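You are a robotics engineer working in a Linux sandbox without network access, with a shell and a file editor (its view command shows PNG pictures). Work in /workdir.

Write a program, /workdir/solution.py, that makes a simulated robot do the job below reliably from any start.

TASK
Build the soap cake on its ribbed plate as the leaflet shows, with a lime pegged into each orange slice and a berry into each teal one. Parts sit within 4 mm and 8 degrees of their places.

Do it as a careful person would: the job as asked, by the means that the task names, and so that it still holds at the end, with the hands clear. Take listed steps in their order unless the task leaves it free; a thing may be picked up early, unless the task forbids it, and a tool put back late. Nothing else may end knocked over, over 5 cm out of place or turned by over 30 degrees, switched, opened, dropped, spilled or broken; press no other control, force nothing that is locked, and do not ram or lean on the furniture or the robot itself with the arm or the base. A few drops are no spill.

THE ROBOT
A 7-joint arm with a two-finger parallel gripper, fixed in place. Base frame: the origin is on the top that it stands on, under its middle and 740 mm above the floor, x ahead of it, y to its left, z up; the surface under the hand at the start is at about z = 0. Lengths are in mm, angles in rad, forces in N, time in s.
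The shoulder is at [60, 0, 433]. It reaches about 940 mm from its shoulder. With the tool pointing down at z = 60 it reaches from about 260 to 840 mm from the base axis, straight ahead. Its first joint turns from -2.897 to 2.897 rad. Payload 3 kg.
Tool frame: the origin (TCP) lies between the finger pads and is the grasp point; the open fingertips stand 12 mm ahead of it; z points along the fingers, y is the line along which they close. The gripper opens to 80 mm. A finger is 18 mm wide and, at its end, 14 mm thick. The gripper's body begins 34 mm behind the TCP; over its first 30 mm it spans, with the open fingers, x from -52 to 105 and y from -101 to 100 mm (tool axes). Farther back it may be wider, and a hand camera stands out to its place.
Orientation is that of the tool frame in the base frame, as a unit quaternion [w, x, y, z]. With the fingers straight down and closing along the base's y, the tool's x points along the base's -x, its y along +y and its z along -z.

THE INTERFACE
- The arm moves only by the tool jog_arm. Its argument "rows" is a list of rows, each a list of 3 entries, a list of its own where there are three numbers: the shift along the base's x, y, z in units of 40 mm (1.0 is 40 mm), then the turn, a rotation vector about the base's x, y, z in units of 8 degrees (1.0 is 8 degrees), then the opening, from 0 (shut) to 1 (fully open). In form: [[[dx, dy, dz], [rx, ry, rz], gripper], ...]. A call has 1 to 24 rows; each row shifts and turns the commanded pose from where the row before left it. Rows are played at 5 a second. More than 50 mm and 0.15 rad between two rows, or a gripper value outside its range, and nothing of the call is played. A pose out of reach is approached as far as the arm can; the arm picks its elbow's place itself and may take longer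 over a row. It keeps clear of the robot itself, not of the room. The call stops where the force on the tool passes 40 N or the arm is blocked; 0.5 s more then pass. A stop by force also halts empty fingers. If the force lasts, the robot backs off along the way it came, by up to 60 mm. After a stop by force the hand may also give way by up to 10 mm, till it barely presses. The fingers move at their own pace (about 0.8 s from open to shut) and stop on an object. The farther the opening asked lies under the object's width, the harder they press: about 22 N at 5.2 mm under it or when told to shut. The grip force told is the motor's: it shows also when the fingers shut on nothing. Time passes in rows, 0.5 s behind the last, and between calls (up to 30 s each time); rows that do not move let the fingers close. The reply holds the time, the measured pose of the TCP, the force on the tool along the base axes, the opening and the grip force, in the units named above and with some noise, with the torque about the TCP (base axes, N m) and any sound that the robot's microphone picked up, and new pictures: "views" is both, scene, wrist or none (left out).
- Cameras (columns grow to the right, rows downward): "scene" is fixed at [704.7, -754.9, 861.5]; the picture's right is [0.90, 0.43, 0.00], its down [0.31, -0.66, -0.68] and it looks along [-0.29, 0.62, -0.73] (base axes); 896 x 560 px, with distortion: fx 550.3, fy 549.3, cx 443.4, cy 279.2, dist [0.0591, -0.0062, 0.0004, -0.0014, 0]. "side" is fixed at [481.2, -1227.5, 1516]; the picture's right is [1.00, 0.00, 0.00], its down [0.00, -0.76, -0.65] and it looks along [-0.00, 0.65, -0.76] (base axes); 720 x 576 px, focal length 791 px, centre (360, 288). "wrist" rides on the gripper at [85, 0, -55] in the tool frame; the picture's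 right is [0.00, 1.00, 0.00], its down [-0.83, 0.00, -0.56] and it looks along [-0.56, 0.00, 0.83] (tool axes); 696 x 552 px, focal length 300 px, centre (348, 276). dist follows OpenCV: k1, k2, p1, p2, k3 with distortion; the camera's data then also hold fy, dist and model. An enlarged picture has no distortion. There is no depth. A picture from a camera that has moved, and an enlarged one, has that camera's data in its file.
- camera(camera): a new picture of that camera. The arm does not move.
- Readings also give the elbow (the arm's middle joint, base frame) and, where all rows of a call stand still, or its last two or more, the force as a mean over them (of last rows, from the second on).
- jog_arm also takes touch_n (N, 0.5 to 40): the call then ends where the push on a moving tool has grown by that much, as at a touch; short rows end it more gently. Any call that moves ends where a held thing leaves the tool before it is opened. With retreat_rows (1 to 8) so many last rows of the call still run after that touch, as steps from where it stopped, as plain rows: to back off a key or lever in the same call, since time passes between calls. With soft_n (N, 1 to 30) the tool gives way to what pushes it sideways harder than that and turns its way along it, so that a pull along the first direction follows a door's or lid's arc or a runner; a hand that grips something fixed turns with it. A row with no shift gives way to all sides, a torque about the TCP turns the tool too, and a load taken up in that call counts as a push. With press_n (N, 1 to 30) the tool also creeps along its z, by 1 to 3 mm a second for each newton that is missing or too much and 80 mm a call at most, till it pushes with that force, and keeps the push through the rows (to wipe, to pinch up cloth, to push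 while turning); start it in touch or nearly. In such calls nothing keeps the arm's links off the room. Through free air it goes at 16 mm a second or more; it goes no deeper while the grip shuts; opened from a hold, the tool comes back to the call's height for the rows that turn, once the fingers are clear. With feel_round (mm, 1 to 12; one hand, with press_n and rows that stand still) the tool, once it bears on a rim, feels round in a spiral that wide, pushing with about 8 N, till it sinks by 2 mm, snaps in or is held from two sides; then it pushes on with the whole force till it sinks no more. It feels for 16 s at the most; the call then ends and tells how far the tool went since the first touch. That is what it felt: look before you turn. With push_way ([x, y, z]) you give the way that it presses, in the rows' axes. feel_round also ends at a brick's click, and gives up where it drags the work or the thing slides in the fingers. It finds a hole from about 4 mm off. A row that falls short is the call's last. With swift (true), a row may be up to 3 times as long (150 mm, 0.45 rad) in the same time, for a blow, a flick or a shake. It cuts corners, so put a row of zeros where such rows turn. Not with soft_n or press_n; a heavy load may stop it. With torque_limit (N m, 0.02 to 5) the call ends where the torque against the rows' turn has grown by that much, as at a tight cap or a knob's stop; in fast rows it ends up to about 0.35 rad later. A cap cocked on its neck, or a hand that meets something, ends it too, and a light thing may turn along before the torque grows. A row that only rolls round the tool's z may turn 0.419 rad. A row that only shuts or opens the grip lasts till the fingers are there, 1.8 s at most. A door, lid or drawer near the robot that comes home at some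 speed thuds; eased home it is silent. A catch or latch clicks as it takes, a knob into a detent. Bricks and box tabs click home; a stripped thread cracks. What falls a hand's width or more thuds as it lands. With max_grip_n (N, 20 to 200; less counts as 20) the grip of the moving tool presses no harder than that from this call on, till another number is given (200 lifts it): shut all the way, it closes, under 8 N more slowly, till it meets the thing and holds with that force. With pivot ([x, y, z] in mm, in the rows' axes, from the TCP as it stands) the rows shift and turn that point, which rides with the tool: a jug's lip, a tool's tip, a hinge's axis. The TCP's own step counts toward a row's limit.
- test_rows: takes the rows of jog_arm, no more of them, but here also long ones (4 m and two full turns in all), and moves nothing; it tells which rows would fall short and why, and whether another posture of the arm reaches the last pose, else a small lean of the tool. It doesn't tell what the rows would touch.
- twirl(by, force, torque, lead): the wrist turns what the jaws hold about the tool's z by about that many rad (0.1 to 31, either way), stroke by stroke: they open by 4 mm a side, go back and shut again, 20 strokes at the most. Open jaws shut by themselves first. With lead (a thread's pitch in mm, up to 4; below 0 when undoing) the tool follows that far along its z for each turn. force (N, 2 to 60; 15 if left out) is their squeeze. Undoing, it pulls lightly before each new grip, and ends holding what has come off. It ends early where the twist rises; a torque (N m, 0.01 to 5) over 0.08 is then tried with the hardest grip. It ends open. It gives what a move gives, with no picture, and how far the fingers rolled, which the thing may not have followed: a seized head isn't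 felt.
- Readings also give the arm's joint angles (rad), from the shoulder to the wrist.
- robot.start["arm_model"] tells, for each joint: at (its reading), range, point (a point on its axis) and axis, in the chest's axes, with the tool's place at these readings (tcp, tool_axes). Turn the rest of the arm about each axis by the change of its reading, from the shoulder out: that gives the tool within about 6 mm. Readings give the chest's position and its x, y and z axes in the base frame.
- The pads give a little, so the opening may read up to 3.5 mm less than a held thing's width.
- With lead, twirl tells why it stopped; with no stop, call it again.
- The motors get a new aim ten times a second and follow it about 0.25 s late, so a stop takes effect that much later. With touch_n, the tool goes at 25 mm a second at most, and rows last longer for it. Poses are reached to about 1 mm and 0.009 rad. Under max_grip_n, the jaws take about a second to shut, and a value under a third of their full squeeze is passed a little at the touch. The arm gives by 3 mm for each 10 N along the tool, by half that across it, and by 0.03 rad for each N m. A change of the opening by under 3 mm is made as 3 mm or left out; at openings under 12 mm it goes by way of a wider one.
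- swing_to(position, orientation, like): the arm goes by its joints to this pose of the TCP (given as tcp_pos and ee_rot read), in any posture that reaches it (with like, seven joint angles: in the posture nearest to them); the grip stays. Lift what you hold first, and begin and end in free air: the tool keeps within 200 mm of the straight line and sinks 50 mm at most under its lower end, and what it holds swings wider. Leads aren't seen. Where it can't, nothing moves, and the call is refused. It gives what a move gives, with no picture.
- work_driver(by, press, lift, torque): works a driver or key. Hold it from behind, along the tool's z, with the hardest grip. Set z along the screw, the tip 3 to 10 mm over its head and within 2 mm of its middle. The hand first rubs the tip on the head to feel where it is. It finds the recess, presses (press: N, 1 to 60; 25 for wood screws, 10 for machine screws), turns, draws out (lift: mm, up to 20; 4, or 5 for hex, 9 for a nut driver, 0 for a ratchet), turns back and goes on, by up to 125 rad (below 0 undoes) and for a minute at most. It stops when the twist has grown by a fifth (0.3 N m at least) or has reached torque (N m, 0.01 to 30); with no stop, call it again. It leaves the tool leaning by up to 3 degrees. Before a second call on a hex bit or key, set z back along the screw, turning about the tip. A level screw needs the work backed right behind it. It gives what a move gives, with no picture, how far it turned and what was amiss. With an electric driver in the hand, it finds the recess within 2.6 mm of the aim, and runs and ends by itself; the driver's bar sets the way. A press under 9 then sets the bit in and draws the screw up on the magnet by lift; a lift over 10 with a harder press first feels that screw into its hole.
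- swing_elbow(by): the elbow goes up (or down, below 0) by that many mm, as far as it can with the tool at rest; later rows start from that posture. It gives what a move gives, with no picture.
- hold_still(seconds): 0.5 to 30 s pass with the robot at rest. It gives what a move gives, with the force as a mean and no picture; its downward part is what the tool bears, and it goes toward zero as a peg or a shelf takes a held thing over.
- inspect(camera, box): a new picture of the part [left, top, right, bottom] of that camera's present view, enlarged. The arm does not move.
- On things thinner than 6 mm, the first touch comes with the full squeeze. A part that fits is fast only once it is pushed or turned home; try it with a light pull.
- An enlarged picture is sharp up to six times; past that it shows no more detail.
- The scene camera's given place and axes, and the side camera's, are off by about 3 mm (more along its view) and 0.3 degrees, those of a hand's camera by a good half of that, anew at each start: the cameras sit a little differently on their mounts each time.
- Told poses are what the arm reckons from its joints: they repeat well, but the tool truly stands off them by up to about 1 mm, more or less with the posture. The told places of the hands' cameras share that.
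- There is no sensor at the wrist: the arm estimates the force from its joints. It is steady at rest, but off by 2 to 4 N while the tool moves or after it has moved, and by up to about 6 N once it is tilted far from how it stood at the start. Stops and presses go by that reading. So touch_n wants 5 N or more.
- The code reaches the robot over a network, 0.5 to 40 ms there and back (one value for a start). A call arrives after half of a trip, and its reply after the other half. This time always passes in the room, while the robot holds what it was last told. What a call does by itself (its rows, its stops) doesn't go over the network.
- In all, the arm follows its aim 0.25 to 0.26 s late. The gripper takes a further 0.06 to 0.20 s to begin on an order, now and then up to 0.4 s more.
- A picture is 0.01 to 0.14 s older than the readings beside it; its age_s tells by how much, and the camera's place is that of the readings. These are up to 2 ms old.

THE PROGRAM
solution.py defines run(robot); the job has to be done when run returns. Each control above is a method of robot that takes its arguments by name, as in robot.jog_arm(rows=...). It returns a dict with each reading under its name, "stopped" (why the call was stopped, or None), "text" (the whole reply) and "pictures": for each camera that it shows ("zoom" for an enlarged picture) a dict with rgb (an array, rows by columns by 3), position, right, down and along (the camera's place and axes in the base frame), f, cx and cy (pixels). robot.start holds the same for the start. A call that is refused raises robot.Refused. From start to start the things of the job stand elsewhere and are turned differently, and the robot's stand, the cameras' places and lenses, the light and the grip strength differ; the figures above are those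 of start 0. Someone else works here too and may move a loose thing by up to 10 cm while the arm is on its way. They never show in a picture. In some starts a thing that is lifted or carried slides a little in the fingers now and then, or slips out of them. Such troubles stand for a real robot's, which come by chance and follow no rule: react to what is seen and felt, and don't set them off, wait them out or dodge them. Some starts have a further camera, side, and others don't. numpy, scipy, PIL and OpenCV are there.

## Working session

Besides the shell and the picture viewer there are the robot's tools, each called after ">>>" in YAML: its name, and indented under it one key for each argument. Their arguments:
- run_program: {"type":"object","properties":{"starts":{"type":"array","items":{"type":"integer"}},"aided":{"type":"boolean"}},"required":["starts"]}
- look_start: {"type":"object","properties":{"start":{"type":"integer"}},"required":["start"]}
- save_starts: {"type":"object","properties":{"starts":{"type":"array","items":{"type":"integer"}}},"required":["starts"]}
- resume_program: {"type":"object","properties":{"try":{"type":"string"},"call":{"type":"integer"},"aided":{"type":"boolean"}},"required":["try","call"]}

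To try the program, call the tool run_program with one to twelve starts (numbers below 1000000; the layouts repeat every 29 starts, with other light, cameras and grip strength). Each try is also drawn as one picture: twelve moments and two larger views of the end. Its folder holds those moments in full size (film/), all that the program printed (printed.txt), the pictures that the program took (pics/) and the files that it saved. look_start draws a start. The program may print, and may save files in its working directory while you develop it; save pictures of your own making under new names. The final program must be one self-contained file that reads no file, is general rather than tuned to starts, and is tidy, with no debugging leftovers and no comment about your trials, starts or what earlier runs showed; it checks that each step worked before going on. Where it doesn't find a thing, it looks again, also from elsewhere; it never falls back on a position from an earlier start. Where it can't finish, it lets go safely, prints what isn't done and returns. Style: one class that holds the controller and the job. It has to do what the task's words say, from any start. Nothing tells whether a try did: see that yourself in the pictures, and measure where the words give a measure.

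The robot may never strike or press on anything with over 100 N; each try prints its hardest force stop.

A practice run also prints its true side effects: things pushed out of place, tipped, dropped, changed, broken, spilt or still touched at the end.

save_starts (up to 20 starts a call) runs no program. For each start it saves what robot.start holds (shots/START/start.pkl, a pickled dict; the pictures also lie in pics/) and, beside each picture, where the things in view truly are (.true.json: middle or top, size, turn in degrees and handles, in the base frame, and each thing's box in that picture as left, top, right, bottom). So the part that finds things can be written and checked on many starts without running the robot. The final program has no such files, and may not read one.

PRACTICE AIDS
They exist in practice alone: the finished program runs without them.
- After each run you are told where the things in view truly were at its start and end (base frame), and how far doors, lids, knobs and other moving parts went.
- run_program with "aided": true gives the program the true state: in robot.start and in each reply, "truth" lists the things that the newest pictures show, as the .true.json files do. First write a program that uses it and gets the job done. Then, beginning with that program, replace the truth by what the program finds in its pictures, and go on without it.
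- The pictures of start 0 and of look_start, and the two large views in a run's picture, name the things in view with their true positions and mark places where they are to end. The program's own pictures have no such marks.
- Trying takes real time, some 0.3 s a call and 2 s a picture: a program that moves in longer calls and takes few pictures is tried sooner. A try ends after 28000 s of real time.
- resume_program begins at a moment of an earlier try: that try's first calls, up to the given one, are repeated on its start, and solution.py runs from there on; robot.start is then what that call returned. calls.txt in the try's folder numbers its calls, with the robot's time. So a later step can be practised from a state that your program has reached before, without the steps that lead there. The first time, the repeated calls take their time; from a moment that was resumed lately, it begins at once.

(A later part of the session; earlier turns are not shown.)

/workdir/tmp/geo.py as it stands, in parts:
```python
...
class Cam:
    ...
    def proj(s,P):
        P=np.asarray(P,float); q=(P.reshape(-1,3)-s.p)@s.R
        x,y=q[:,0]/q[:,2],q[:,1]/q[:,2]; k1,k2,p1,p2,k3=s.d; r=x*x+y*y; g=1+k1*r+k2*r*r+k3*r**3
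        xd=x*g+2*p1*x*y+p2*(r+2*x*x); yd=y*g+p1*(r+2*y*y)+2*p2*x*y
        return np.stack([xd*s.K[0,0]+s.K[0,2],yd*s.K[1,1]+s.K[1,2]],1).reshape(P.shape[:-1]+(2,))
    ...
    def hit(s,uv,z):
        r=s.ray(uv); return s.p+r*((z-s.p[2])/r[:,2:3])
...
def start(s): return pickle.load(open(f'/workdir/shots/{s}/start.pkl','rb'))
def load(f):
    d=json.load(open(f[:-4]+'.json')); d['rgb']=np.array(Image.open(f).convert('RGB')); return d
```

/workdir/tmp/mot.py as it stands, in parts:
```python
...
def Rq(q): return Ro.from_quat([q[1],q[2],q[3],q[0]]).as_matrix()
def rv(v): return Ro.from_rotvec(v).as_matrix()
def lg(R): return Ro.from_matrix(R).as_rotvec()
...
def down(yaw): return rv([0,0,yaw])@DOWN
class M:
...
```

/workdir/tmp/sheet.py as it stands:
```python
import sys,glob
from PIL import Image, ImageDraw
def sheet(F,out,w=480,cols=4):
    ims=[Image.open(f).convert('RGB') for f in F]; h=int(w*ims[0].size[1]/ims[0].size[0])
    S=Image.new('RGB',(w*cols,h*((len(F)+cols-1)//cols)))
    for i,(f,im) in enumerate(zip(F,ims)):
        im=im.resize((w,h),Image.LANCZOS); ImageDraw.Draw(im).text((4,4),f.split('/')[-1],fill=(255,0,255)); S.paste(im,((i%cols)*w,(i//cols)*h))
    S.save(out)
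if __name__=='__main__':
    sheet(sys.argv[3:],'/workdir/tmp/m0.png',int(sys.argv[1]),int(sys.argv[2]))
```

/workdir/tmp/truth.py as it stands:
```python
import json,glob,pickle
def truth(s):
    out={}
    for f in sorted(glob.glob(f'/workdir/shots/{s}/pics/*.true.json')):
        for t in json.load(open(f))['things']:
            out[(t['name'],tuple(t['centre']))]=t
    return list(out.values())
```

View /workdir/tmp/m0.png

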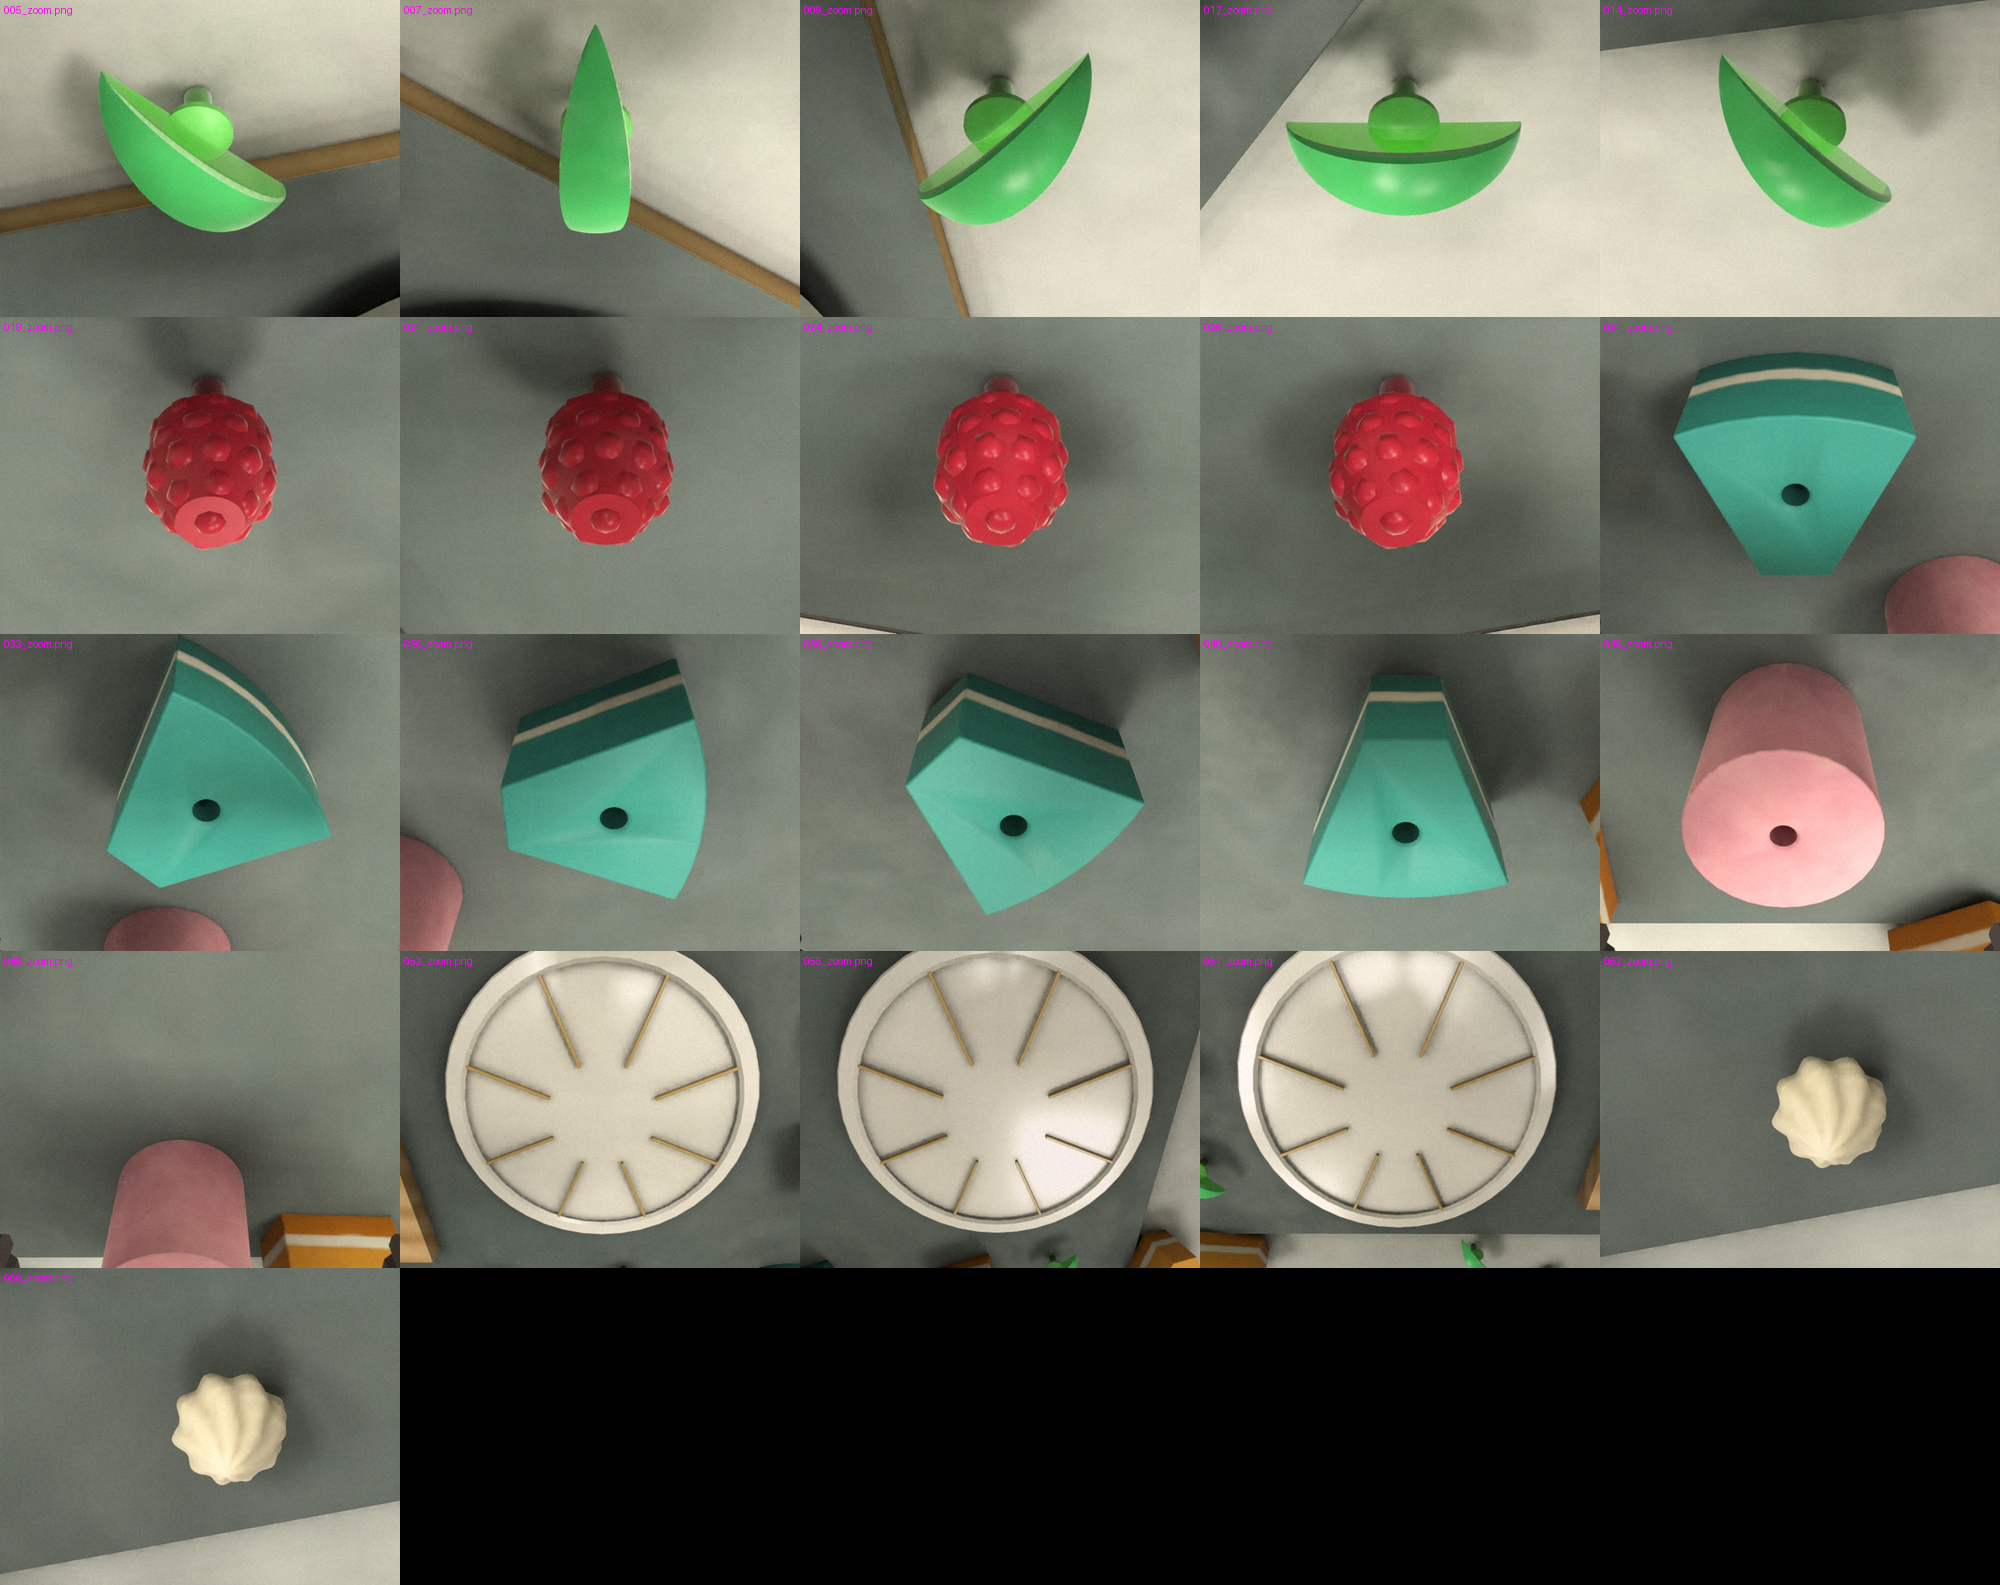

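```bash
cd /workdir; python3 -c "
import sys; sys.path.insert(0,'tmp')
from geo import *
np.set_printoptions(precision=1,suppress=True)
a=Cam(load('runs/004_start3/pics/046_zoom.png'));b=Cam(load('runs/004_start3/pics/048_zoom.png'))
s=696/400
print(a.hit([((1783-1600)*s,(835-634)*s)],69), a.hit([((1786-1600)*s,(663-634)*s)],9), b.hit([(180*s,(1140-951)*s)],9))
"; ls runs/004_start3/film
```

```text
00_0s.png
01_7s.png
02_13s.png
03_20s.png
04_25s.png
05_30s.png
06_36s.png
07_41s.png
08_49s.png
09_56s.png
10_64s.png
11_68s.pngTraceback (most recent call last):
  File "<string>", line 5, in <module>
    a=Cam(load('runs/004_start3/pics/046_zoom.png'));b=Cam(load('runs/004_start3/pics/048_zoom.png'))
          ~~~~^^^^^^^^^^^^^^^^^^^^^^^^^^^^^^^^^^^^^
  File "/workdir/tmp/geo.py", line 26, in load
    d=json.load(open(f[:-4]+'.json')); d['rgb']=np.array(Image.open(f).convert('RGB')); return d
                ~~~~^^^^^^^^^^^^^^^^
FileNotFoundError: [Errno 2] No such file or directory: 'runs/004_start3/pics/046_zoom.json'
```

View /workdir/runs/004_start3/film.png

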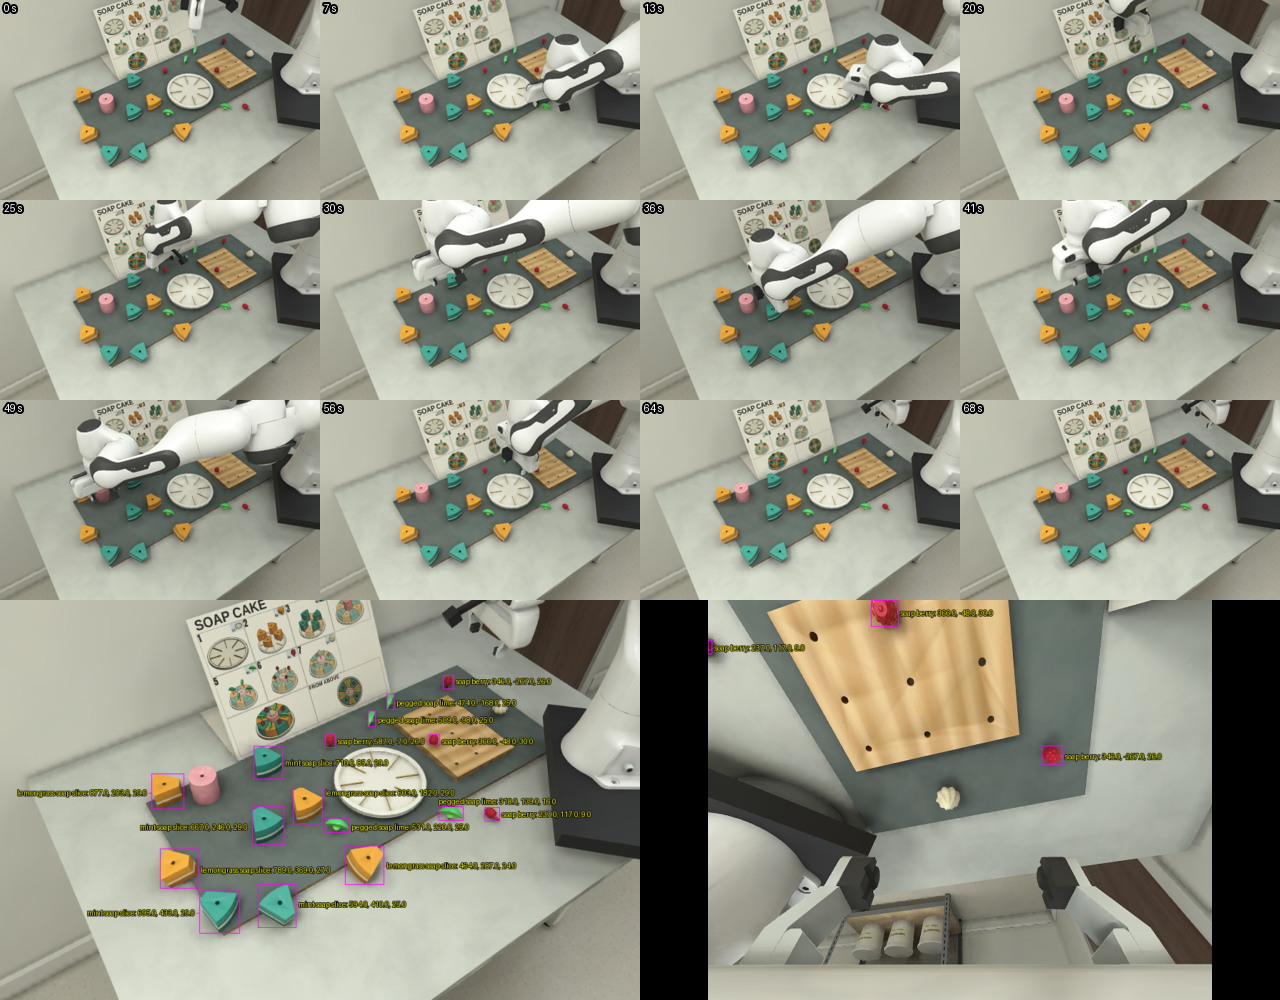

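```bash
cd /workdir; python3 -c "
import sys; sys.path.insert(0,'tmp')
from geo import *
for s in range(0,29,2):
    d=start(s); print(s,d['joint angles'],d['elbow'],d['chest position'], d['arm_model']['range']==start(0)['arm_model']['range'])
print(start(3)['joint angles'])
"; ls runs/004_start3/pics | grep png | tr '\n' ' '; ls -la runs/004_start3; python3 -c "
from PIL import Image
im=Image.open('shots/0/pics/000_wrist.png'); im.crop((0,300,696,552)).resize((1392,504),Image.LANCZOS).save('tmp/m0.png')"
```

```text
0 [-0.157, 0.042, 0.218, 2.391, -0.014, 0.71, 0.072] [155.0, 3.1, 745.1] [0.0, 0.0, 432.9] True
2 [-0.262, -0.223, -0.007, 2.782, -0.003, 0.583, -0.265] [70.0, -2.8, 758.9] [0.1, 0.0, 433.1] True
4 [0.866, 0.014, 0.009, 2.496, 0.0, 0.632, 0.876] [115.7, 67.0, 748.2] [-0.1, -0.1, 433.1] True
6 [1.044, -0.38, 0.042, 2.733, 0.023, 0.791, 1.068] [37.2, -34.0, 757.1] [0.3, 0.1, 433.1] True
8 [0.108, -0.237, -0.281, 2.714, -0.106, 0.658, -0.079] [65.0, -22.0, 759.0] [0.0, 0.0, 433.1] True
10 [0.815, -0.094, 0.066, 2.562, 0.01, 0.675, 0.874] [91.8, 42.0, 755.0] [0.0, 0.0, 432.9] True
12 [0.435, 0.168, 0.014, 2.381, -0.003, 0.593, 0.454] [181.0, 57.0, 730.8] [-0.0, -0.1, 433.1] True
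14 [-0.354, -0.054, -0.003, 2.594, 0.0, 0.602, -0.358] [121.1, -22.9, 753.1] [0.1, -0.0, 433.0] True
16 [0.11, -0.105, -0.112, 2.634, -0.021, 0.611, 0.016] [109.1, -4.2, 756.1] [0.1, 0.1, 433.1] True
18 [-0.36, -0.176, -0.017, 2.765, -0.007, 0.553, -0.37] [83.0, -10.0, 759.0] [0.1, 0.1, 433.0] True
20 [-0.471, -0.182, -0.007, 2.615, -0.002, 0.709, -0.476] [80.9, -11.1, 759.0] [-0.1, -0.2, 433.1] True
22 [0.81, -0.232, 0.045, 2.721, 0.019, 0.651, 0.84] [63.2, 8.0, 760.1] [-0.1, -0.0, 433.2] True
24 [1.292, -0.354, 0.213, 2.719, 0.106, 0.773, 1.415] [34.0, -28.0, 757.0] [-0.0, -0.0, 432.8] True
26 [-0.318, -0.047, -0.031, 2.634, -0.002, 0.555, -0.346] [124.1, -24.1, 753.0] [0.1, -0.1, 432.8] True
28 [1.044, -0.133, 0.031, 2.606, 0.007, 0.667, 1.07] [78.2, 35.9, 757.0] [0.0, -0.1, 433.0] True
[0.223, -0.265, 0.031, 2.562, 0.01, 0.843, 0.244]
000_scene.png 000_side.png 000_wrist.png 005_zoom.png 007_zoom.png 009_zoom.png 012_zoom.png 014_zoom.png 019_zoom.png 021_zoom.png 024_zoom.png 026_zoom.png 031_zoom.png 033_zoom.png 036_zoom.png 038_zoom.png 040_zoom.png 045_zoom.png 048_zoom.png 052_zoom.png 055_zoom.png 057_zoom.png 062_zoom.png 066_zoom.png 068_wrist.png total 1456
drwxr-xr-x 4 agent agent    4096 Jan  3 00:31 .
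drwxr-xr-x 4 agent agent    4096 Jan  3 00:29 ..
-rw-r--r-- 1 agent agent    1028 Jan  1  1970 calls.txt
drwxr-xr-x 2 agent agent    4096 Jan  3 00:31 film
-rw-r--r-- 1 agent agent 1458084 Jan  1  1970 film.png
drwxr-xr-x 2 agent agent    4096 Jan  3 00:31 pics
-rw-r--r-- 1 agent agent    4321 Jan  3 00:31 printed.txt
-rw-r--r-- 1 agent agent    1109 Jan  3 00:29 solution.py
```

View /workdir/tmp/m0.png

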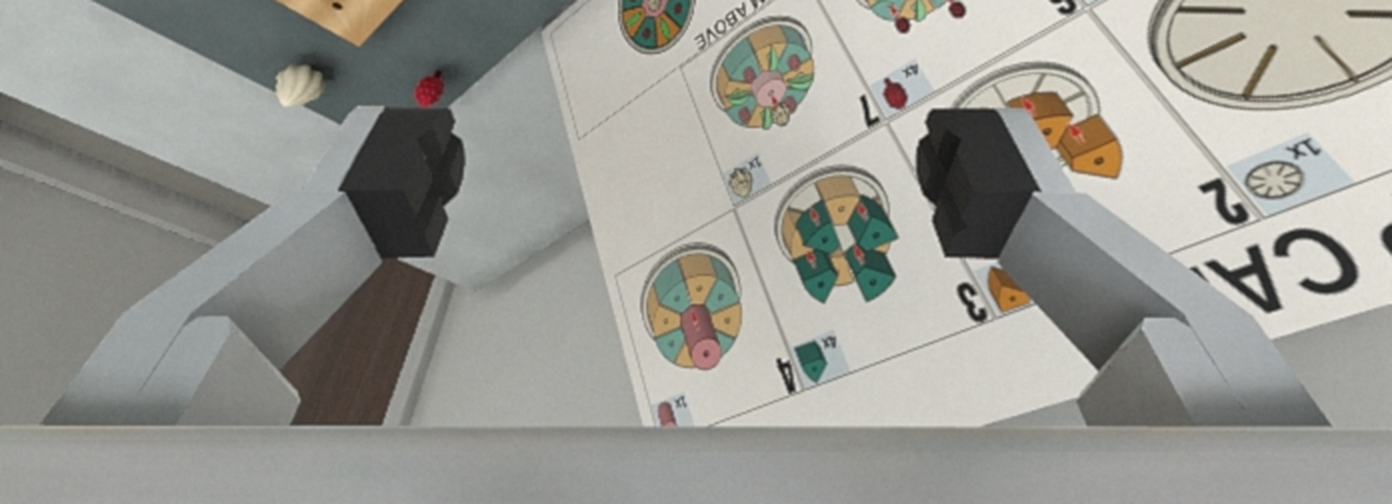

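```bash
cd /workdir; python3 -c "
import sys; sys.path.insert(0,'tmp')
from truth import *
import numpy as np
far=[]
for s in range(29):
    L=[]
    for t in truth(s):
        x,y,z=t['centre']; d=np.hypot(max(x-160,-195-x,0),max(y-212,-135-y,0))
        if d<75: L.append((t['name'].split()[-1],int(x),int(y),t['tilt'],int(d)))
        r=np.hypot(x-60,y)
        if r>770: far.append((s,int(r),t['name'].split()[-1][0]))
    if L: print(s,L)
print(far)
"
cat > solution.py <<'E'
import sys,os,time
sys.path.insert(0,'/workdir/tmp')
def run(robot):
    from mot import M,np,down,lg,rv,Ro
    m=M(robot)
    def show(tag,t=None):
        r=m.last; print(tag,r['t'],r['tcp_pos'],np.round(lg(m.R@down(0).T),4),r['joint angles'],r['elbow'],r['force'],r['stopped'])
    def swing(p,R,like=None):
        q=Ro.from_matrix(R).as_quat(); t=time.time()
        kw={} if like is None else {'like':like}
        try: m.last=robot.swing_to(position=list(map(float,p)),orientation=[q[3],q[0],q[1],q[2]],**kw); show('swing %.1f'%(time.time()-t))
        except robot.Refused as e: print('refused',e)
    show('start')
    for i in range(3):
        m.last=robot.jog_arm(rows=[[[0,0,0],[0,0,0],1]]); show('zero')
    for i in range(4):
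        m.last=robot.jog_arm(rows=[[[.3/40,0,0],[0,0,0],1]]); show('+.3x')
    for i in range(2):
        m.last=robot.jog_arm(rows=[[[0,0,0],[0.002/0.1396,0,0],1]]); show('+.002rx')
    for i in range(5):
        m.last=robot.jog_arm(rows=[[[-.7,0,-1],[0,0,0],1]]); show('in')
    m.last=robot.hold_still(seconds=1); show('hold')
    m.last=robot.swing_elbow(by=300); show('elbow')
    for i in range(2):
        m.last=robot.jog_arm(rows=[[[0,0,-.5],[0,0,0],1]]); show('dn')
    swing([460,90,150],down(0),[0.2,0.2,0,2.6,0,0.3,0.2])
    print(m.last['text'])
    for i in range(4):
        m.last=robot.jog_arm(rows=[[[0,0,-.5],[0,0,0],1]]); show('dn')
    for i in range(3):
        m.last=robot.jog_arm(rows=[[[0,0,0],[0,0,1],1]]*4); show('yaw')
    m.go([460,90,150],m.R); show('up')
    for i in range(3):
        m.go(m.p+[100,50,0],m.R); show('out')
    for P,R in [([860,200,40],down(0)),([900,200,40],down(0)),([900,200,40],rv([0,-.3,0])@down(0)),([200,0,40],down(0)),([200,0,40],rv([0,.5,0])@down(3.14/2)),([250,0,40],down(0))]:
        d=np.array(P)-m.p; w=lg(R@m.R.T); t=time.time()
        r=robot.test_rows(rows=[[(d/40).tolist(),(w/np.radians(8)).tolist(),1]]); print(P,time.time()-t,{k:v for k,v in r.items()})
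E
```

```text
0 [('slice', 226, -166, 0, 72), ('slice', 194, 230, 14, 38)]
1 [('lime', 175, 11, 0, 15), ('berry', 201, 78, 90, 41), ('lime', 173, -67, 0, 13)]
2 [('lime', 160, -79, 0, 0), ('berry', 209, -104, 0, 49)]
4 [('lime', 223, -70, 93, 63)]
5 [('berry', 234, 3, 0, 74)]
6 [('lime', 207, -4, 126, 47), ('berry', 221, -170, 0, 70), ('lime', 222, 52, 0, 62)]
7 [('slice', 124, -184, 11, 49), ('slice', 221, 85, 0, 61)]
8 [('lime', 187, 11, 0, 27), ('lime', 192, -125, 0, 32)]
9 [('lime', 226, -150, 0, 67)]
10 [('berry', 188, -52, 0, 28), ('lime', 217, -159, 0, 61)]
11 [('lime', 228, 24, 0, 68)]
12 [('lime', 179, -38, 0, 19), ('berry', 174, -157, 90, 26), ('lime', 224, 5, 0, 64)]
13 [('lime', 180, 6, 0, 20), ('berry', 173, -116, 0, 13)]
14 [('lime', 196, -121, 0, 36)]
16 [('lime', 194, -40, 0, 34)]
17 [('lime', 179, -117, 0, 19)]
18 [('berry', 183, -149, 0, 26), ('lime', 157, -124, 0, 0)]
19 [('lime', 209, -186, 0, 70)]
20 [('lime', 161, -130, 0, 1)]
21 [('lime', 167, -37, 0, 7)]
22 [('berry', 199, -127, 0, 39), ('lime', 214, 6, 123, 54)]
23 [('berry', 228, 101, 90, 68)]
24 [('lime', 166, -6, 0, 6), ('berry', 177, -97, 0, 17)]
25 [('lime', -6, -187, 0, 52)]
26 [('berry', 210, 54, 0, 50), ('lime', 173, -12, 0, 13)]
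27 [('berry', 200, 45, 90, 40), ('lime', 182, -29, 123, 22)]
28 [('lime', 195, 86, 0, 35), ('lime', 221, -45, 0, 61)]
[(0, 787, 'b'), (1, 832, 's'), (1, 845, 's'), (2, 820, 's'), (2, 850, 's'), (3, 841, 's'), (3, 817, 's'), (4, 785, 's'), (4, 830, 's'), (5, 836, 's'), (5, 825, 's'), (6, 850, 's'), (6, 771, 's'), (8, 811, 's'), (8, 844, 's'), (9, 788, 's'), (9, 783, 's'), (10, 786, 's'), (10, 784, 's'), (10, 827, 's'), (11, 798, 's'), (12, 827, 's'), (13, 815, 's'), (16, 797, 's'), (18, 788, 's'), (18, 782, 's'), (18, 826, 's'), (19, 837, 's'), (19, 788, 's'), (20, 786, 's'), (20, 853, 's'), (21, 848, 's'), (22, 802, 's'), (22, 854, 's'), (23, 850, 's'), (23, 780, 's'), (25, 831, 's'), (25, 779, 's'), (26, 790, 's'), (27, 785, 's'), (27, 773, 's'), (27, 829, 's'), (28, 785, 's'), (28, 849, 's')]
```

>>> run_program:
  starts: [3]

```text
start 3: the program ran to its end; ended at 27 s after 36 calls; force stops 0; side effects: none; picture: runs/005_start3/film.png
truly, at the start (base frame, mm): lemongrass soap slice middle [464.0, 287.0, 24.0], turned 52.0 degrees; pegged soap lime middle [531.0, 220.0, 25.0], turned 87.0 degrees; mint soap slice middle [594.0, 410.0, 25.0], turned -39.0 degrees; soap berry middle [237.0, 117.0, 9.0], turned -137.0 degrees; lemongrass soap slice middle [877.0, 203.0, 29.0], turned 20.0 degrees; pegged soap lime middle [318.0, 139.0, 16.0], turned 81.0 degrees; mint soap slice middle [695.0, 433.0, 29.0], turned 164.0 degrees; soap berry middle [366.0, -48.0, 30.0], turned -135.0 degrees; lemongrass soap slice middle [789.0, 369.0, 27.0], turned 13.0 degrees; pegged soap lime middle [474.0, -168.0, 25.0], turned 173.0 degrees; mint soap slice middle [710.0, 85.0, 29.0], turned 133.0 degrees; soap berry middle [346.0, -267.0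, 26.0], turned -51.0 degrees; lemongrass soap slice middle [603.0, 182.0, 29.0], turned 135.0 degrees; pegged soap lime middle [509.0, -98.0, 25.0], turned -7.0 degrees; mint soap slice middle [667.0, 246.0, 29.0], turned 135.0 degrees; soap berry middle [587.0, -7.0, 26.0], turned 108.0 degrees
truly, at the end (base frame, mm): lemongrass soap slice middle [464.0, 287.0, 24.0], turned 52.0 degrees; pegged soap lime middle [531.0, 220.0, 25.0], turned 87.0 degrees; mint soap slice middle [594.0, 410.0, 25.0], turned -39.0 degrees; soap berry middle [237.0, 117.0, 9.0], turned -137.0 degrees; lemongrass soap slice middle [877.0, 203.0, 29.0], turned 20.0 degrees; pegged soap lime middle [318.0, 139.0, 16.0], turned 81.0 degrees; mint soap slice middle [695.0, 433.0, 29.0], turned 164.0 degrees; soap berry middle [366.0, -48.0, 30.0], turned -135.0 degrees; lemongrass soap slice middle [789.0, 369.0, 27.0], turned 13.0 degrees; pegged soap lime middle [474.0, -168.0, 25.0], turned 173.0 degrees; mint soap slice middle [710.0, 85.0, 29.0], turned 133.0 degrees; soap berry middle [346.0, -267.0, 26.0], turned -51.0 degrees; lemongrass soap slice middle [603.0, 182.0, 29.0], turned 135.0 degrees; pegged soap lime middle [509.0, -98.0, 25.0], turned -7.0 degrees; mint soap slice middle [667.0, 246.0, 29.0], turned 135.0 degrees; soap berry middle [587.0, -7.0, 26.0], turned 108.0 degrees
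.435, -1.072] [280.1, -7.0, 675.0] [-1.9, -1.3, 0.6] None
out 25.8 [659.9, 190.3, 149.8] [0.0023 0.0023 1.6727] [-0.077, 0.719, 0.394, 1.869, -0.435, 0.642, -1.089] [326.9, 11.0, 620.8] [-1.0, -1.6, 2.0] None
out 27.1 [759.5, 241.5, 149.6] [0.    0.    1.674] [0.061, 1.014, 0.377, 1.299, -0.407, 0.904, -1.145] [366.0, 48.9, 534.9] [-1.1, -1.3, 3.0] None
[860, 200, 40] 0.6964168548583984 {'stopped': None, 'text': 'would fall short: row 1 (row 1: the arm is stretched; short by 56.0 mm and 0.593 rad; no clear posture reaches the last pose from here)', 'would fall short': 'row 1 (row 1: the arm is stretched; short by 56.0 mm and 0.593 rad; no clear posture reaches the last pose from here)', 'pictures': {}}
[900, 200, 40] 0.21262693405151367 {'stopped': None, 'text': 'would fall short: row 1 (row 1: the arm is stretched; short by 99.0 mm and 0.908 rad; no clear posture reaches the last pose from here)', 'would fall short': 'row 1 (row 1: the arm is stretched; short by 99.0 mm and 0.908 rad; no clear posture reaches the last pose from here)', 'pictures': {}}
[900, 200, 40] 0.3810551166534424 {'stopped': None, 'text': 'would fall short: row 1 (row 1: the arm is stretched; short by 49.0 mm and 0.436 rad; no clear posture reaches the last pose from here)', 'would fall short': 'row 1 (row 1: the arm is stretched; short by 49.0 mm and 0.436 rad; no clear posture reaches the last pose from here)', 'pictures': {}}
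[200, 0, 40] 0.5320525169372559 {'stopped': None, 'text': 'would fall short: row 1 (row 1: joint 4, 6 at its end (1 is at the shoulder); short by 76.0 mm and 0.192 rad; no clear posture reaches the last pose from here)', 'would fall short': 'row 1 (row 1: joint 4, 6 at its end (1 is at the shoulder); short by 76.0 mm and 0.192 rad; no clear posture reaches the last pose from here)', 'pictures': {}}
[200, 0, 40] 0.5834841728210449 {'stopped': None, 'text': "would fall short: row 1 (row 1: the arm would meet the robot's body; short by 25.0 mm and 0.017 rad; no clear posture reaches the last pose from here; it does with the tool turned by [-0.332, 0.367, 0.175] rad about the base axes)", 'would fall short': "row 1 (row 1: the arm would meet the robot's body; short by 25.0 mm and 0.017 rad; no clear posture reaches the last pose from here; it does with the tool turned by [-0.332, 0.367, 0.175] rad about the base axes)", 'pictures': {}}
[250, 0, 40] 0.46674656867980957 {'stopped': None, 'text': 'every row is in reach', 'every row is in reach': '', 'pictures': {}}
```

```bash
cd /workdir; cat runs/005_start3/printed.txt | head -c 6500
```

```text
start 0.0 [472.9, 107.6, 359.4] [ 0.    -0.002  0.002] [0.223, -0.265, 0.031, 2.562, 0.01, 0.843, 0.244] [56.1, 2.2, 760.1] [0.0, 0.0, 0.0] None
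zero 1.0 [472.9, 107.7, 359.4] [ 0.    -0.002  0.004] [0.223, -0.265, 0.031, 2.562, 0.01, 0.843, 0.244] [56.1, 2.2, 760.1] [-0.2, -0.3, 0.3] None
zero 1.7 [472.9, 107.7, 359.4] [ 0.    -0.002  0.004] [0.223, -0.265, 0.031, 2.562, 0.01, 0.843, 0.244] [56.1, 2.2, 760.1] [-0.2, -0.3, 0.3] None
zero 2.5 [472.9, 107.7, 359.4] [ 0.    -0.002  0.004] [0.223, -0.265, 0.031, 2.562, 0.01, 0.843, 0.244] [56.1, 2.2, 760.1] [-0.2, -0.3, 0.4] None
+.3x 3.2 [472.9, 107.8, 359.4] [ 0.    -0.002  0.004] [0.223, -0.265, 0.031, 2.562, 0.01, 0.843, 0.244] [56.1, 2.2, 760.1] [-0.3, -0.2, 0.4] None
+.3x 3.9 [472.9, 107.7, 359.4] [ 0.    -0.002  0.004] [0.223, -0.265, 0.031, 2.562, 0.01, 0.843, 0.244] [56.1, 2.2, 760.1] [-0.2, -0.2, 0.4] None
+.3x 4.6 [474.1, 107.6, 359.3] [ 0.    -0.002  0.002] [0.223, -0.262, 0.031, 2.56, 0.01, 0.843, 0.244] [57.0, 1.9, 760.1] [-0.5, 0.5, 0.0] None
+.3x 5.4 [474.0, 107.6, 359.4] [ 0.    -0.002  0.002] [0.223, -0.262, 0.031, 2.56, 0.01, 0.843, 0.244] [57.0, 1.9, 760.1] [-0.6, 0.5, 0.0] None
+.002rx 6.1 [474.0, 107.6, 359.4] [ 0.    -0.002  0.002] [0.223, -0.262, 0.031, 2.56, 0.01, 0.843, 0.244] [57.0, 1.9, 760.1] [-0.5, 0.5, 0.1] None
+.002rx 6.8 [474.0, 107.6, 359.4] [ 0.    -0.002  0.002] [0.223, -0.262, 0.031, 2.56, 0.01, 0.843, 0.244] [57.0, 1.9, 760.1] [-0.5, 0.5, 0.0] None
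in 7.6 [445.8, 107.4, 319.6] [ 0.    -0.004  0.002] [0.23, -0.269, 0.044, 2.686, 0.016, 0.721, 0.258] [55.1, 2.9, 759.9] [1.0, -1.5, 0.7] None
in 8.3 [418.0, 107.8, 278.7] [ 0.    -0.002  0.004] [0.239, -0.243, 0.059, 2.796, 0.024, 0.586, 0.274] [63.0, 6.0, 760.0] [0.7, -0.5, 1.5] None
in 9.0 [390.2, 107.8, 239.2] [ 0.    -0.002  0.002] [0.25, -0.19, 0.073, 2.894, 0.031, 0.436, 0.291] [79.0, 11.2, 759.0] [0.5, -2.0, 2.1] None
in 9.8 [361.8, 107.6, 199.4] [ 0.    -0.002  0.002] [0.258, -0.096, 0.094, 2.972, 0.031, 0.264, 0.319] [107.9, 21.1, 754.8] [-0.1, -0.9, 1.9] None
in 10.5 [335.1, 107.2, 159.5] [ 0.    -0.002  0.002] [0.269, 0.054, 0.08, 3.023, -0.075, 0.063, 0.422] [154.1, 33.0, 743.8] [1.3, -0.5, 3.2] None
hold 12.0 [334.0, 107.6, 159.6] [0.    0.    0.002] [0.267, 0.052, 0.086, 3.023, -0.068, 0.065, 0.419] [154.1, 33.0, 743.8] [0.6, -0.6, 2.8] None
elbow 12.8 [334.0, 107.6, 159.6] [ 0.    -0.002  0.002] [0.267, 0.052, 0.086, 3.023, -0.068, 0.065, 0.419] [153.2, 32.9, 744.0] [0.7, -0.7, 2.7] None
dn 13.6 [333.9, 107.3, 139.0] [0.    0.    0.002] [0.347, 0.161, -0.017, 3.0, -0.15, -0.019, 0.476] [185.0, 44.0, 731.9] [-0.9, -0.7, 2.5] None
dn 14.3 [334.0, 106.9, 119.2] [0.002 0.    0.002] [0.382, 0.265, -0.052, 2.976, -0.147, -0.101, 0.475] [212.2, 57.1, 715.9] [-1.6, -0.5, 1.2] None
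swing 0.8 15.5 [460.5, 90.1, 150.4] [0.002 0.006 0.004] [0.248, 0.267, -0.019, 2.667, 0.04, 0.213, 0.185] [218.1, 38.1, 716.1] [-0.1, 0.5, 0.9] None
t: 15.5
tcp_pos: [460.5, 90.1, 150.4]
ee_rot: [-0.003, -0.002, 1.0, 0.001]
force: [-0.1, 0.5, 0.9]
moment: [0.01, -0.13, 0.08]
width: 80.0
gripper_force: 0.1
joint angles: [0.248, 0.267, -0.019, 2.667, 0.04, 0.213, 0.185]
elbow: [218.1, 38.1, 716.1]
chest position: [-0.2, -0.1, 432.9]
chest axes: [[1.0, -0.0001, 0.0], [0.0001, 1.0, 0.0], [0.0, 0.0, 1.0]]
dn 16.2 [459.9, 89.9, 130.5] [0.002 0.002 0.004] [0.244, 0.335, -0.014, 2.653, 0.045, 0.157, 0.183] [236.9, 43.0, 704.1] [-0.1, -1.4, 2.8] None
dn 16.9 [460.1, 90.2, 109.5] [0.002 0.004 0.004] [0.237, 0.408, -0.007, 2.63, 0.049, 0.106, 0.18] [256.1, 47.1, 690.1] [-0.7, -1.8, 2.4] None
dn 17.7 [459.9, 90.5, 90.5] [0.002 0.002 0.004] [0.232, 0.475, -0.002, 2.609, 0.051, 0.059, 0.178] [272.0, 49.9, 676.2] [1.6, -0.5, 2.6] None
dn 18.4 [460.0, 90.4, 70.1] [0.002 0.002 0.004] [0.229, 0.546, 0.003, 2.581, 0.051, 0.016, 0.176] [288.0, 52.9, 659.9] [-1.1, -1.1, 2.5] None
yaw 19.7 [460.1, 90.2, 70.2] [-0.002   0.002   0.5613] [0.176, 0.546, 0.002, 2.578, -0.209, 0.019, -0.175] [290.9, 41.0, 659.9] [0.6, -0.9, 2.3] None
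yaw 21.1 [459.9, 89.6, 70.3] [0.     0.0021 1.12  ] [0.099, 0.552, 0.024, 2.562, -0.466, 0.031, -0.534] [295.0, 25.0, 659.1] [0.0, -0.1, 0.8] None
yaw 22.4 [459.8, 89.5, 70.0] [0.     0.     1.6783] [0.007, 0.562, 0.07, 2.536, -0.707, 0.058, -0.904] [297.8, 7.0, 657.0] [-0.7, 0.5, 1.7] None
up 23.5 [460.6, 90.4, 150.5] [-0.0023 -0.0023  1.6727] [-0.274, 0.3, 0.393, 2.646, -0.49, 0.243, -1.091] [228.0, -15.0, 711.9] [-0.1, -0.9, 1.0] None
out 24.6 [559.7, 141.3, 149.8] [0.0023 0.0023 1.6727] [-0.18, 0.496, 0.401, 2.288, -0.459, 0.435, -1.072] [280.1, -7.0, 675.0] [-1.9, -1.3, 0.6] None
out 25.8 [659.9, 190.3, 149.8] [0.0023 0.0023 1.6727] [-0.077, 0.719, 0.394, 1.869, -0.435, 0.642, -1.089] [326.9, 11.0, 620.8] [-1.0, -1.6, 2.0] None
out 27.1 [759.5, 241.5, 149.6] [0.    0.    1.674] [0.061, 1.014, 0.377, 1.299, -0.407, 0.904, -1.145] [366.0, 48.9, 534.9] [-1.1, -1.3, 3.0] None
[860, 200, 40] 0.6964168548583984 {'stopped': None, 'text': 'would fall short: row 1 (row 1: the arm is stretched; short by 56.0 mm and 0.593 rad; no clear posture reaches the last pose from here)', 'would fall short': 'row 1 (row 1: the arm is stretched; short by 56.0 mm and 0.593 rad; no clear posture reaches the last pose from here)', 'pictures': {}}
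[900, 200, 40] 0.21262693405151367 {'stopped': None, 'text': 'would fall short: row 1 (row 1: the arm is stretched; short by 99.0 mm and 0.908 rad; no clear posture reaches the last pose from here)', 'would fall short': 'row 1 (row 1: the arm is stretched; short by 99.0 mm and 0.908 rad; no clear posture reaches the last pose from here)', 'pictures': {}}
[900, 200, 40] 0.3810551166534424 {'stopped': None, 'text': 'would fall short: row 1 (row 1: the arm is stretched; short by 49.0 mm and 0.436 rad; no clear posture reaches the last pose from here)', 'would fall short': 'row 1 (row 1: the arm is stretched; short by 49.0 mm and 0.436 rad; no clear posture reaches the last pose from here)', 'pictures': {}}
[200, 0, 40] 0.5320525169372559 {'stopped': None, 'text': 'would fall short: row 1 (row 1: joint 4, 6 at its end (1 is at the shoulder); short by 76.0 mm and 0.192 rad; no clear posture reaches the last pose from here)', 'would fall short': 'row 1 (row 1: joint 4, 6 at its end (1 is at the shoulder); short by 76.0 mm and 0.192 rad; no clear posture reaches the last pose from here)', 'pictures': {}}
[200, 0, 40] 0.5834841728210449 {'stopped': None, 'text': "would fall short: row 1 (row 1: the arm would meet the robot's body; short by 25.0 mm a
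```

```bash
cd /workdir
cat > tmp/kin.py <<'E'
import numpy as np
SH=np.array([60.,0,433])
LIM=np.array([[-2.86234,2.86234],[-1.72788,1.72788],[-2.86234,2.86234],[0.10472,3.03687],[-2.86234,2.86234],[-0.57596,3.12414],[-3.64774,2.07694]])
def rz(a):
    a=np.asarray(a,float); c,s=np.cos(a),np.sin(a); R=np.zeros(a.shape+(3,3)); R[...,0,0]=c;R[...,1,1]=c;R[...,0,1]=-s;R[...,1,0]=s;R[...,2,2]=1; return R
def ry(a):
    a=np.asarray(a,float); c,s=np.cos(a),np.sin(a); R=np.zeros(a.shape+(3,3)); R[...,0,0]=c;R[...,2,2]=c;R[...,0,2]=s;R[...,2,0]=-s;R[...,1,1]=1; return R
def fk(q):
    q=np.asarray(q,float)
    R=rz(q[...,0])@ry(q[...,1])@rz(q[...,2]); e=SH+R@[82.5,0,316]
    R=R@ry(q[...,3]); w=e+R@[-82.5,0,384]
    R=R@rz(q[...,4])@ry(q[...,5]); c=w+R@[-88,0,0]
    R=R@rz(q[...,6]); return c+R@[0,0,207],R,e,w
def ik(p,R,margin=0.03,n=240):
    q7=np.linspace(LIM[6,0]+margin,LIM[6,1]-margin,n)
    R6=R@rz(-q7); D=p-207*R[:,2]+88*R6[:,:,0]-SH
    a,b=np.hypot(82.5,316),np.hypot(82.5,384)
    c=((D**2).sum(1)-a*a-b*b)/(2*a*b); ok=np.abs(c)<1
    q7,R6,D,c=q7[ok],R6[ok],D[ok],c[ok]
    q4=np.arccos(c)+np.arctan2(82.5,316)+np.arctan2(82.5,384)
    dx=82.5*np.cos(q4)-316*np.sin(q4)-82.5; dz=82.5*np.sin(q4)+316*np.cos(q4)+384
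    D6=np.einsum('nji,nj->ni',R6,D); s=-D6[:,1]/dx; ok=np.abs(s)<1
    out=[]
    q7,R6,D6,q4,dx,dz,s=[v[ok] for v in (q7,R6,D6,q4,dx,dz,s)]
    for q5 in (np.arcsin(s),np.copysign(np.pi,s)-np.arcsin(s)):
        q6=np.arctan2(dx*np.cos(q5),dz)-np.arctan2(D6[:,0],D6[:,2]); q6=(q6+1.8)%(2*np.pi)-1.8
        R3=R6@ry(-q6)@rz(-q5)@ry(-q4)
        for g in (1,-1):
            out.append(np.stack([np.arctan2(g*R3[:,1,2],g*R3[:,0,2]),g*np.arccos(np.clip(R3[:,2,2],-1,1)),np.arctan2(g*R3[:,2,1],-g*R3[:,2,0]),q4,q5,q6,q7],1))
    Q=np.concatenate(out)
    return Q[((Q>LIM[:,0]+margin)&(Q<LIM[:,1]-margin)).all(1)]
def best(p,R,margin=0.03):
    Q=ik(np.array(p,float),R,margin)
    if not len(Q): return None
    e=fk(Q)[2]; m=np.minimum(Q-LIM[:,0],LIM[:,1]-Q)
    cost=-e[:,2]/100+0.3*Q[:,2]**2+0.1*Q[:,4]**2+(np.maximum(0,0.25-m)**2).sum(1)*20
    return Q[np.argmin(cost)]
E
python3 - <<'E'
import sys,time; sys.path.insert(0,'/workdir/tmp')
from kin import *; from geo import start; from mot import *
for s in (0,3,24):
    d=start(s); p,R,e,w=fk(d['arm_model']['at']); print(p-d['tcp_pos'],e-d['elbow'],lg(R@Rq(d['ee_rot']).T))
t=time.time(); Q=ik(np.array([460,90,60.]),down(0.5)); print(len(Q),time.time()-t, np.abs(fk(Q)[0]-[460,90,60]).max(), np.abs(fk(Q)[1]-down(.5)).max())
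print(best([460,90,60.],down(0.5)))
E
cat >> tmp/mot.py <<'E'
    def swing(s,p,R,like=None):
        import kin
        q=Ro.from_matrix(R).as_quat()
        if like is None: like=kin.best(p,R)
        if like is None: print('no ik',p); return False
        try: s.last=s.r.swing_to(position=list(map(float,p)),orientation=[q[3],q[0],q[1],q[2]],like=[float(a) for a in like])
        except s.r.Refused as e: print('refused',np.round(p),e); return False
        if s.last['stopped']: print('STOP',s.last['stopped'])
        print('swing',np.round(p),np.round(s.p-p,1),np.round(np.array(s.last['joint angles'])-like,2),s.last['t'])
        return True
E
cat > solution.py <<'E'
import sys,os,time,json
sys.path.insert(0,'/workdir/tmp')
def run(robot):
    from mot import M,np,down,lg,rv,Ro
    from geo import Cam
    m=M(robot); sc=Cam(robot.start['pictures']['scene']); log=[]
    def szoom(P,half):
        u,v=sc.proj(P); h=half*sc.K[0,0]/np.linalg.norm(P-sc.p)
        robot.inspect(camera='scene',box=[int(max(0,u-1.6*h)),int(max(0,v-h)),int(min(896,u+1.6*h)),int(min(560,v+h))]); log.append([m.p.tolist(),m.R.tolist(),m.last['width']])
    P=np.array([520,330,230.]); v=P-sc.p; v/=np.linalg.norm(v)
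    z=np.array([0,0,-1.])-v*(-v[2]); z/=np.linalg.norm(z)
    z=np.array([-0.2,0.72,-0.62]); z-=v*(v@z); z/=np.linalg.norm(z)
    for ax in ('y','-y','x','-x'):
        s=-1 if ax[0]=='-' else 1
        if ax[-1]=='y': y=s*v; R=np.array([np.cross(y,z),y,z]).T
        else: x=s*v; R=np.array([x,np.cross(z,x),z]).T
        if m.swing(P,R):
            szoom(P-90*z,130); szoom(P-20*z,50)
    json.dump(log,open('log.json','w'))
    for p,R in [([420,0,300],rv([0,.5,0])@down(np.pi*.9)),([400,200,300],down(-2.4)),([400,-200,300],down(2.2)),([360,0,200],down(1.57))]:
        if m.swing(p,R): robot.camera(camera='wrist')
    for p in ([450,100,350],[400,0,350],[530,160,350]):
        if m.swing(p,down(-.78)): robot.camera(camera='wrist')
E
```

```text
[-0.04532043 -0.03638496  0.01867226] [ 0.34622737 -0.14623925  0.25015964] [-1.77133815e-05  1.51123344e-06  9.80654928e-05]
[ 0.0729447  -0.03324084 -0.10587075] [ 0.00524164 -0.36693378 -0.53649817] [-0.00022468  0.0009712   0.00062128]
[-0.00080689  0.12305286 -0.13742216] [-0.275191   -0.0832616   0.31958738] [-2.41393362e-04  2.20462347e-04 -9.78720282e-05]
180 0.0008111000061035156 2.8421709430404007e-13 4.3487430715768255e-16
[ 2.20589854e-01  5.81889254e-01 -5.33509543e-05  2.56776108e+00
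 -3.63901880e-03 -8.05773242e-03 -2.75815816e-01]
```

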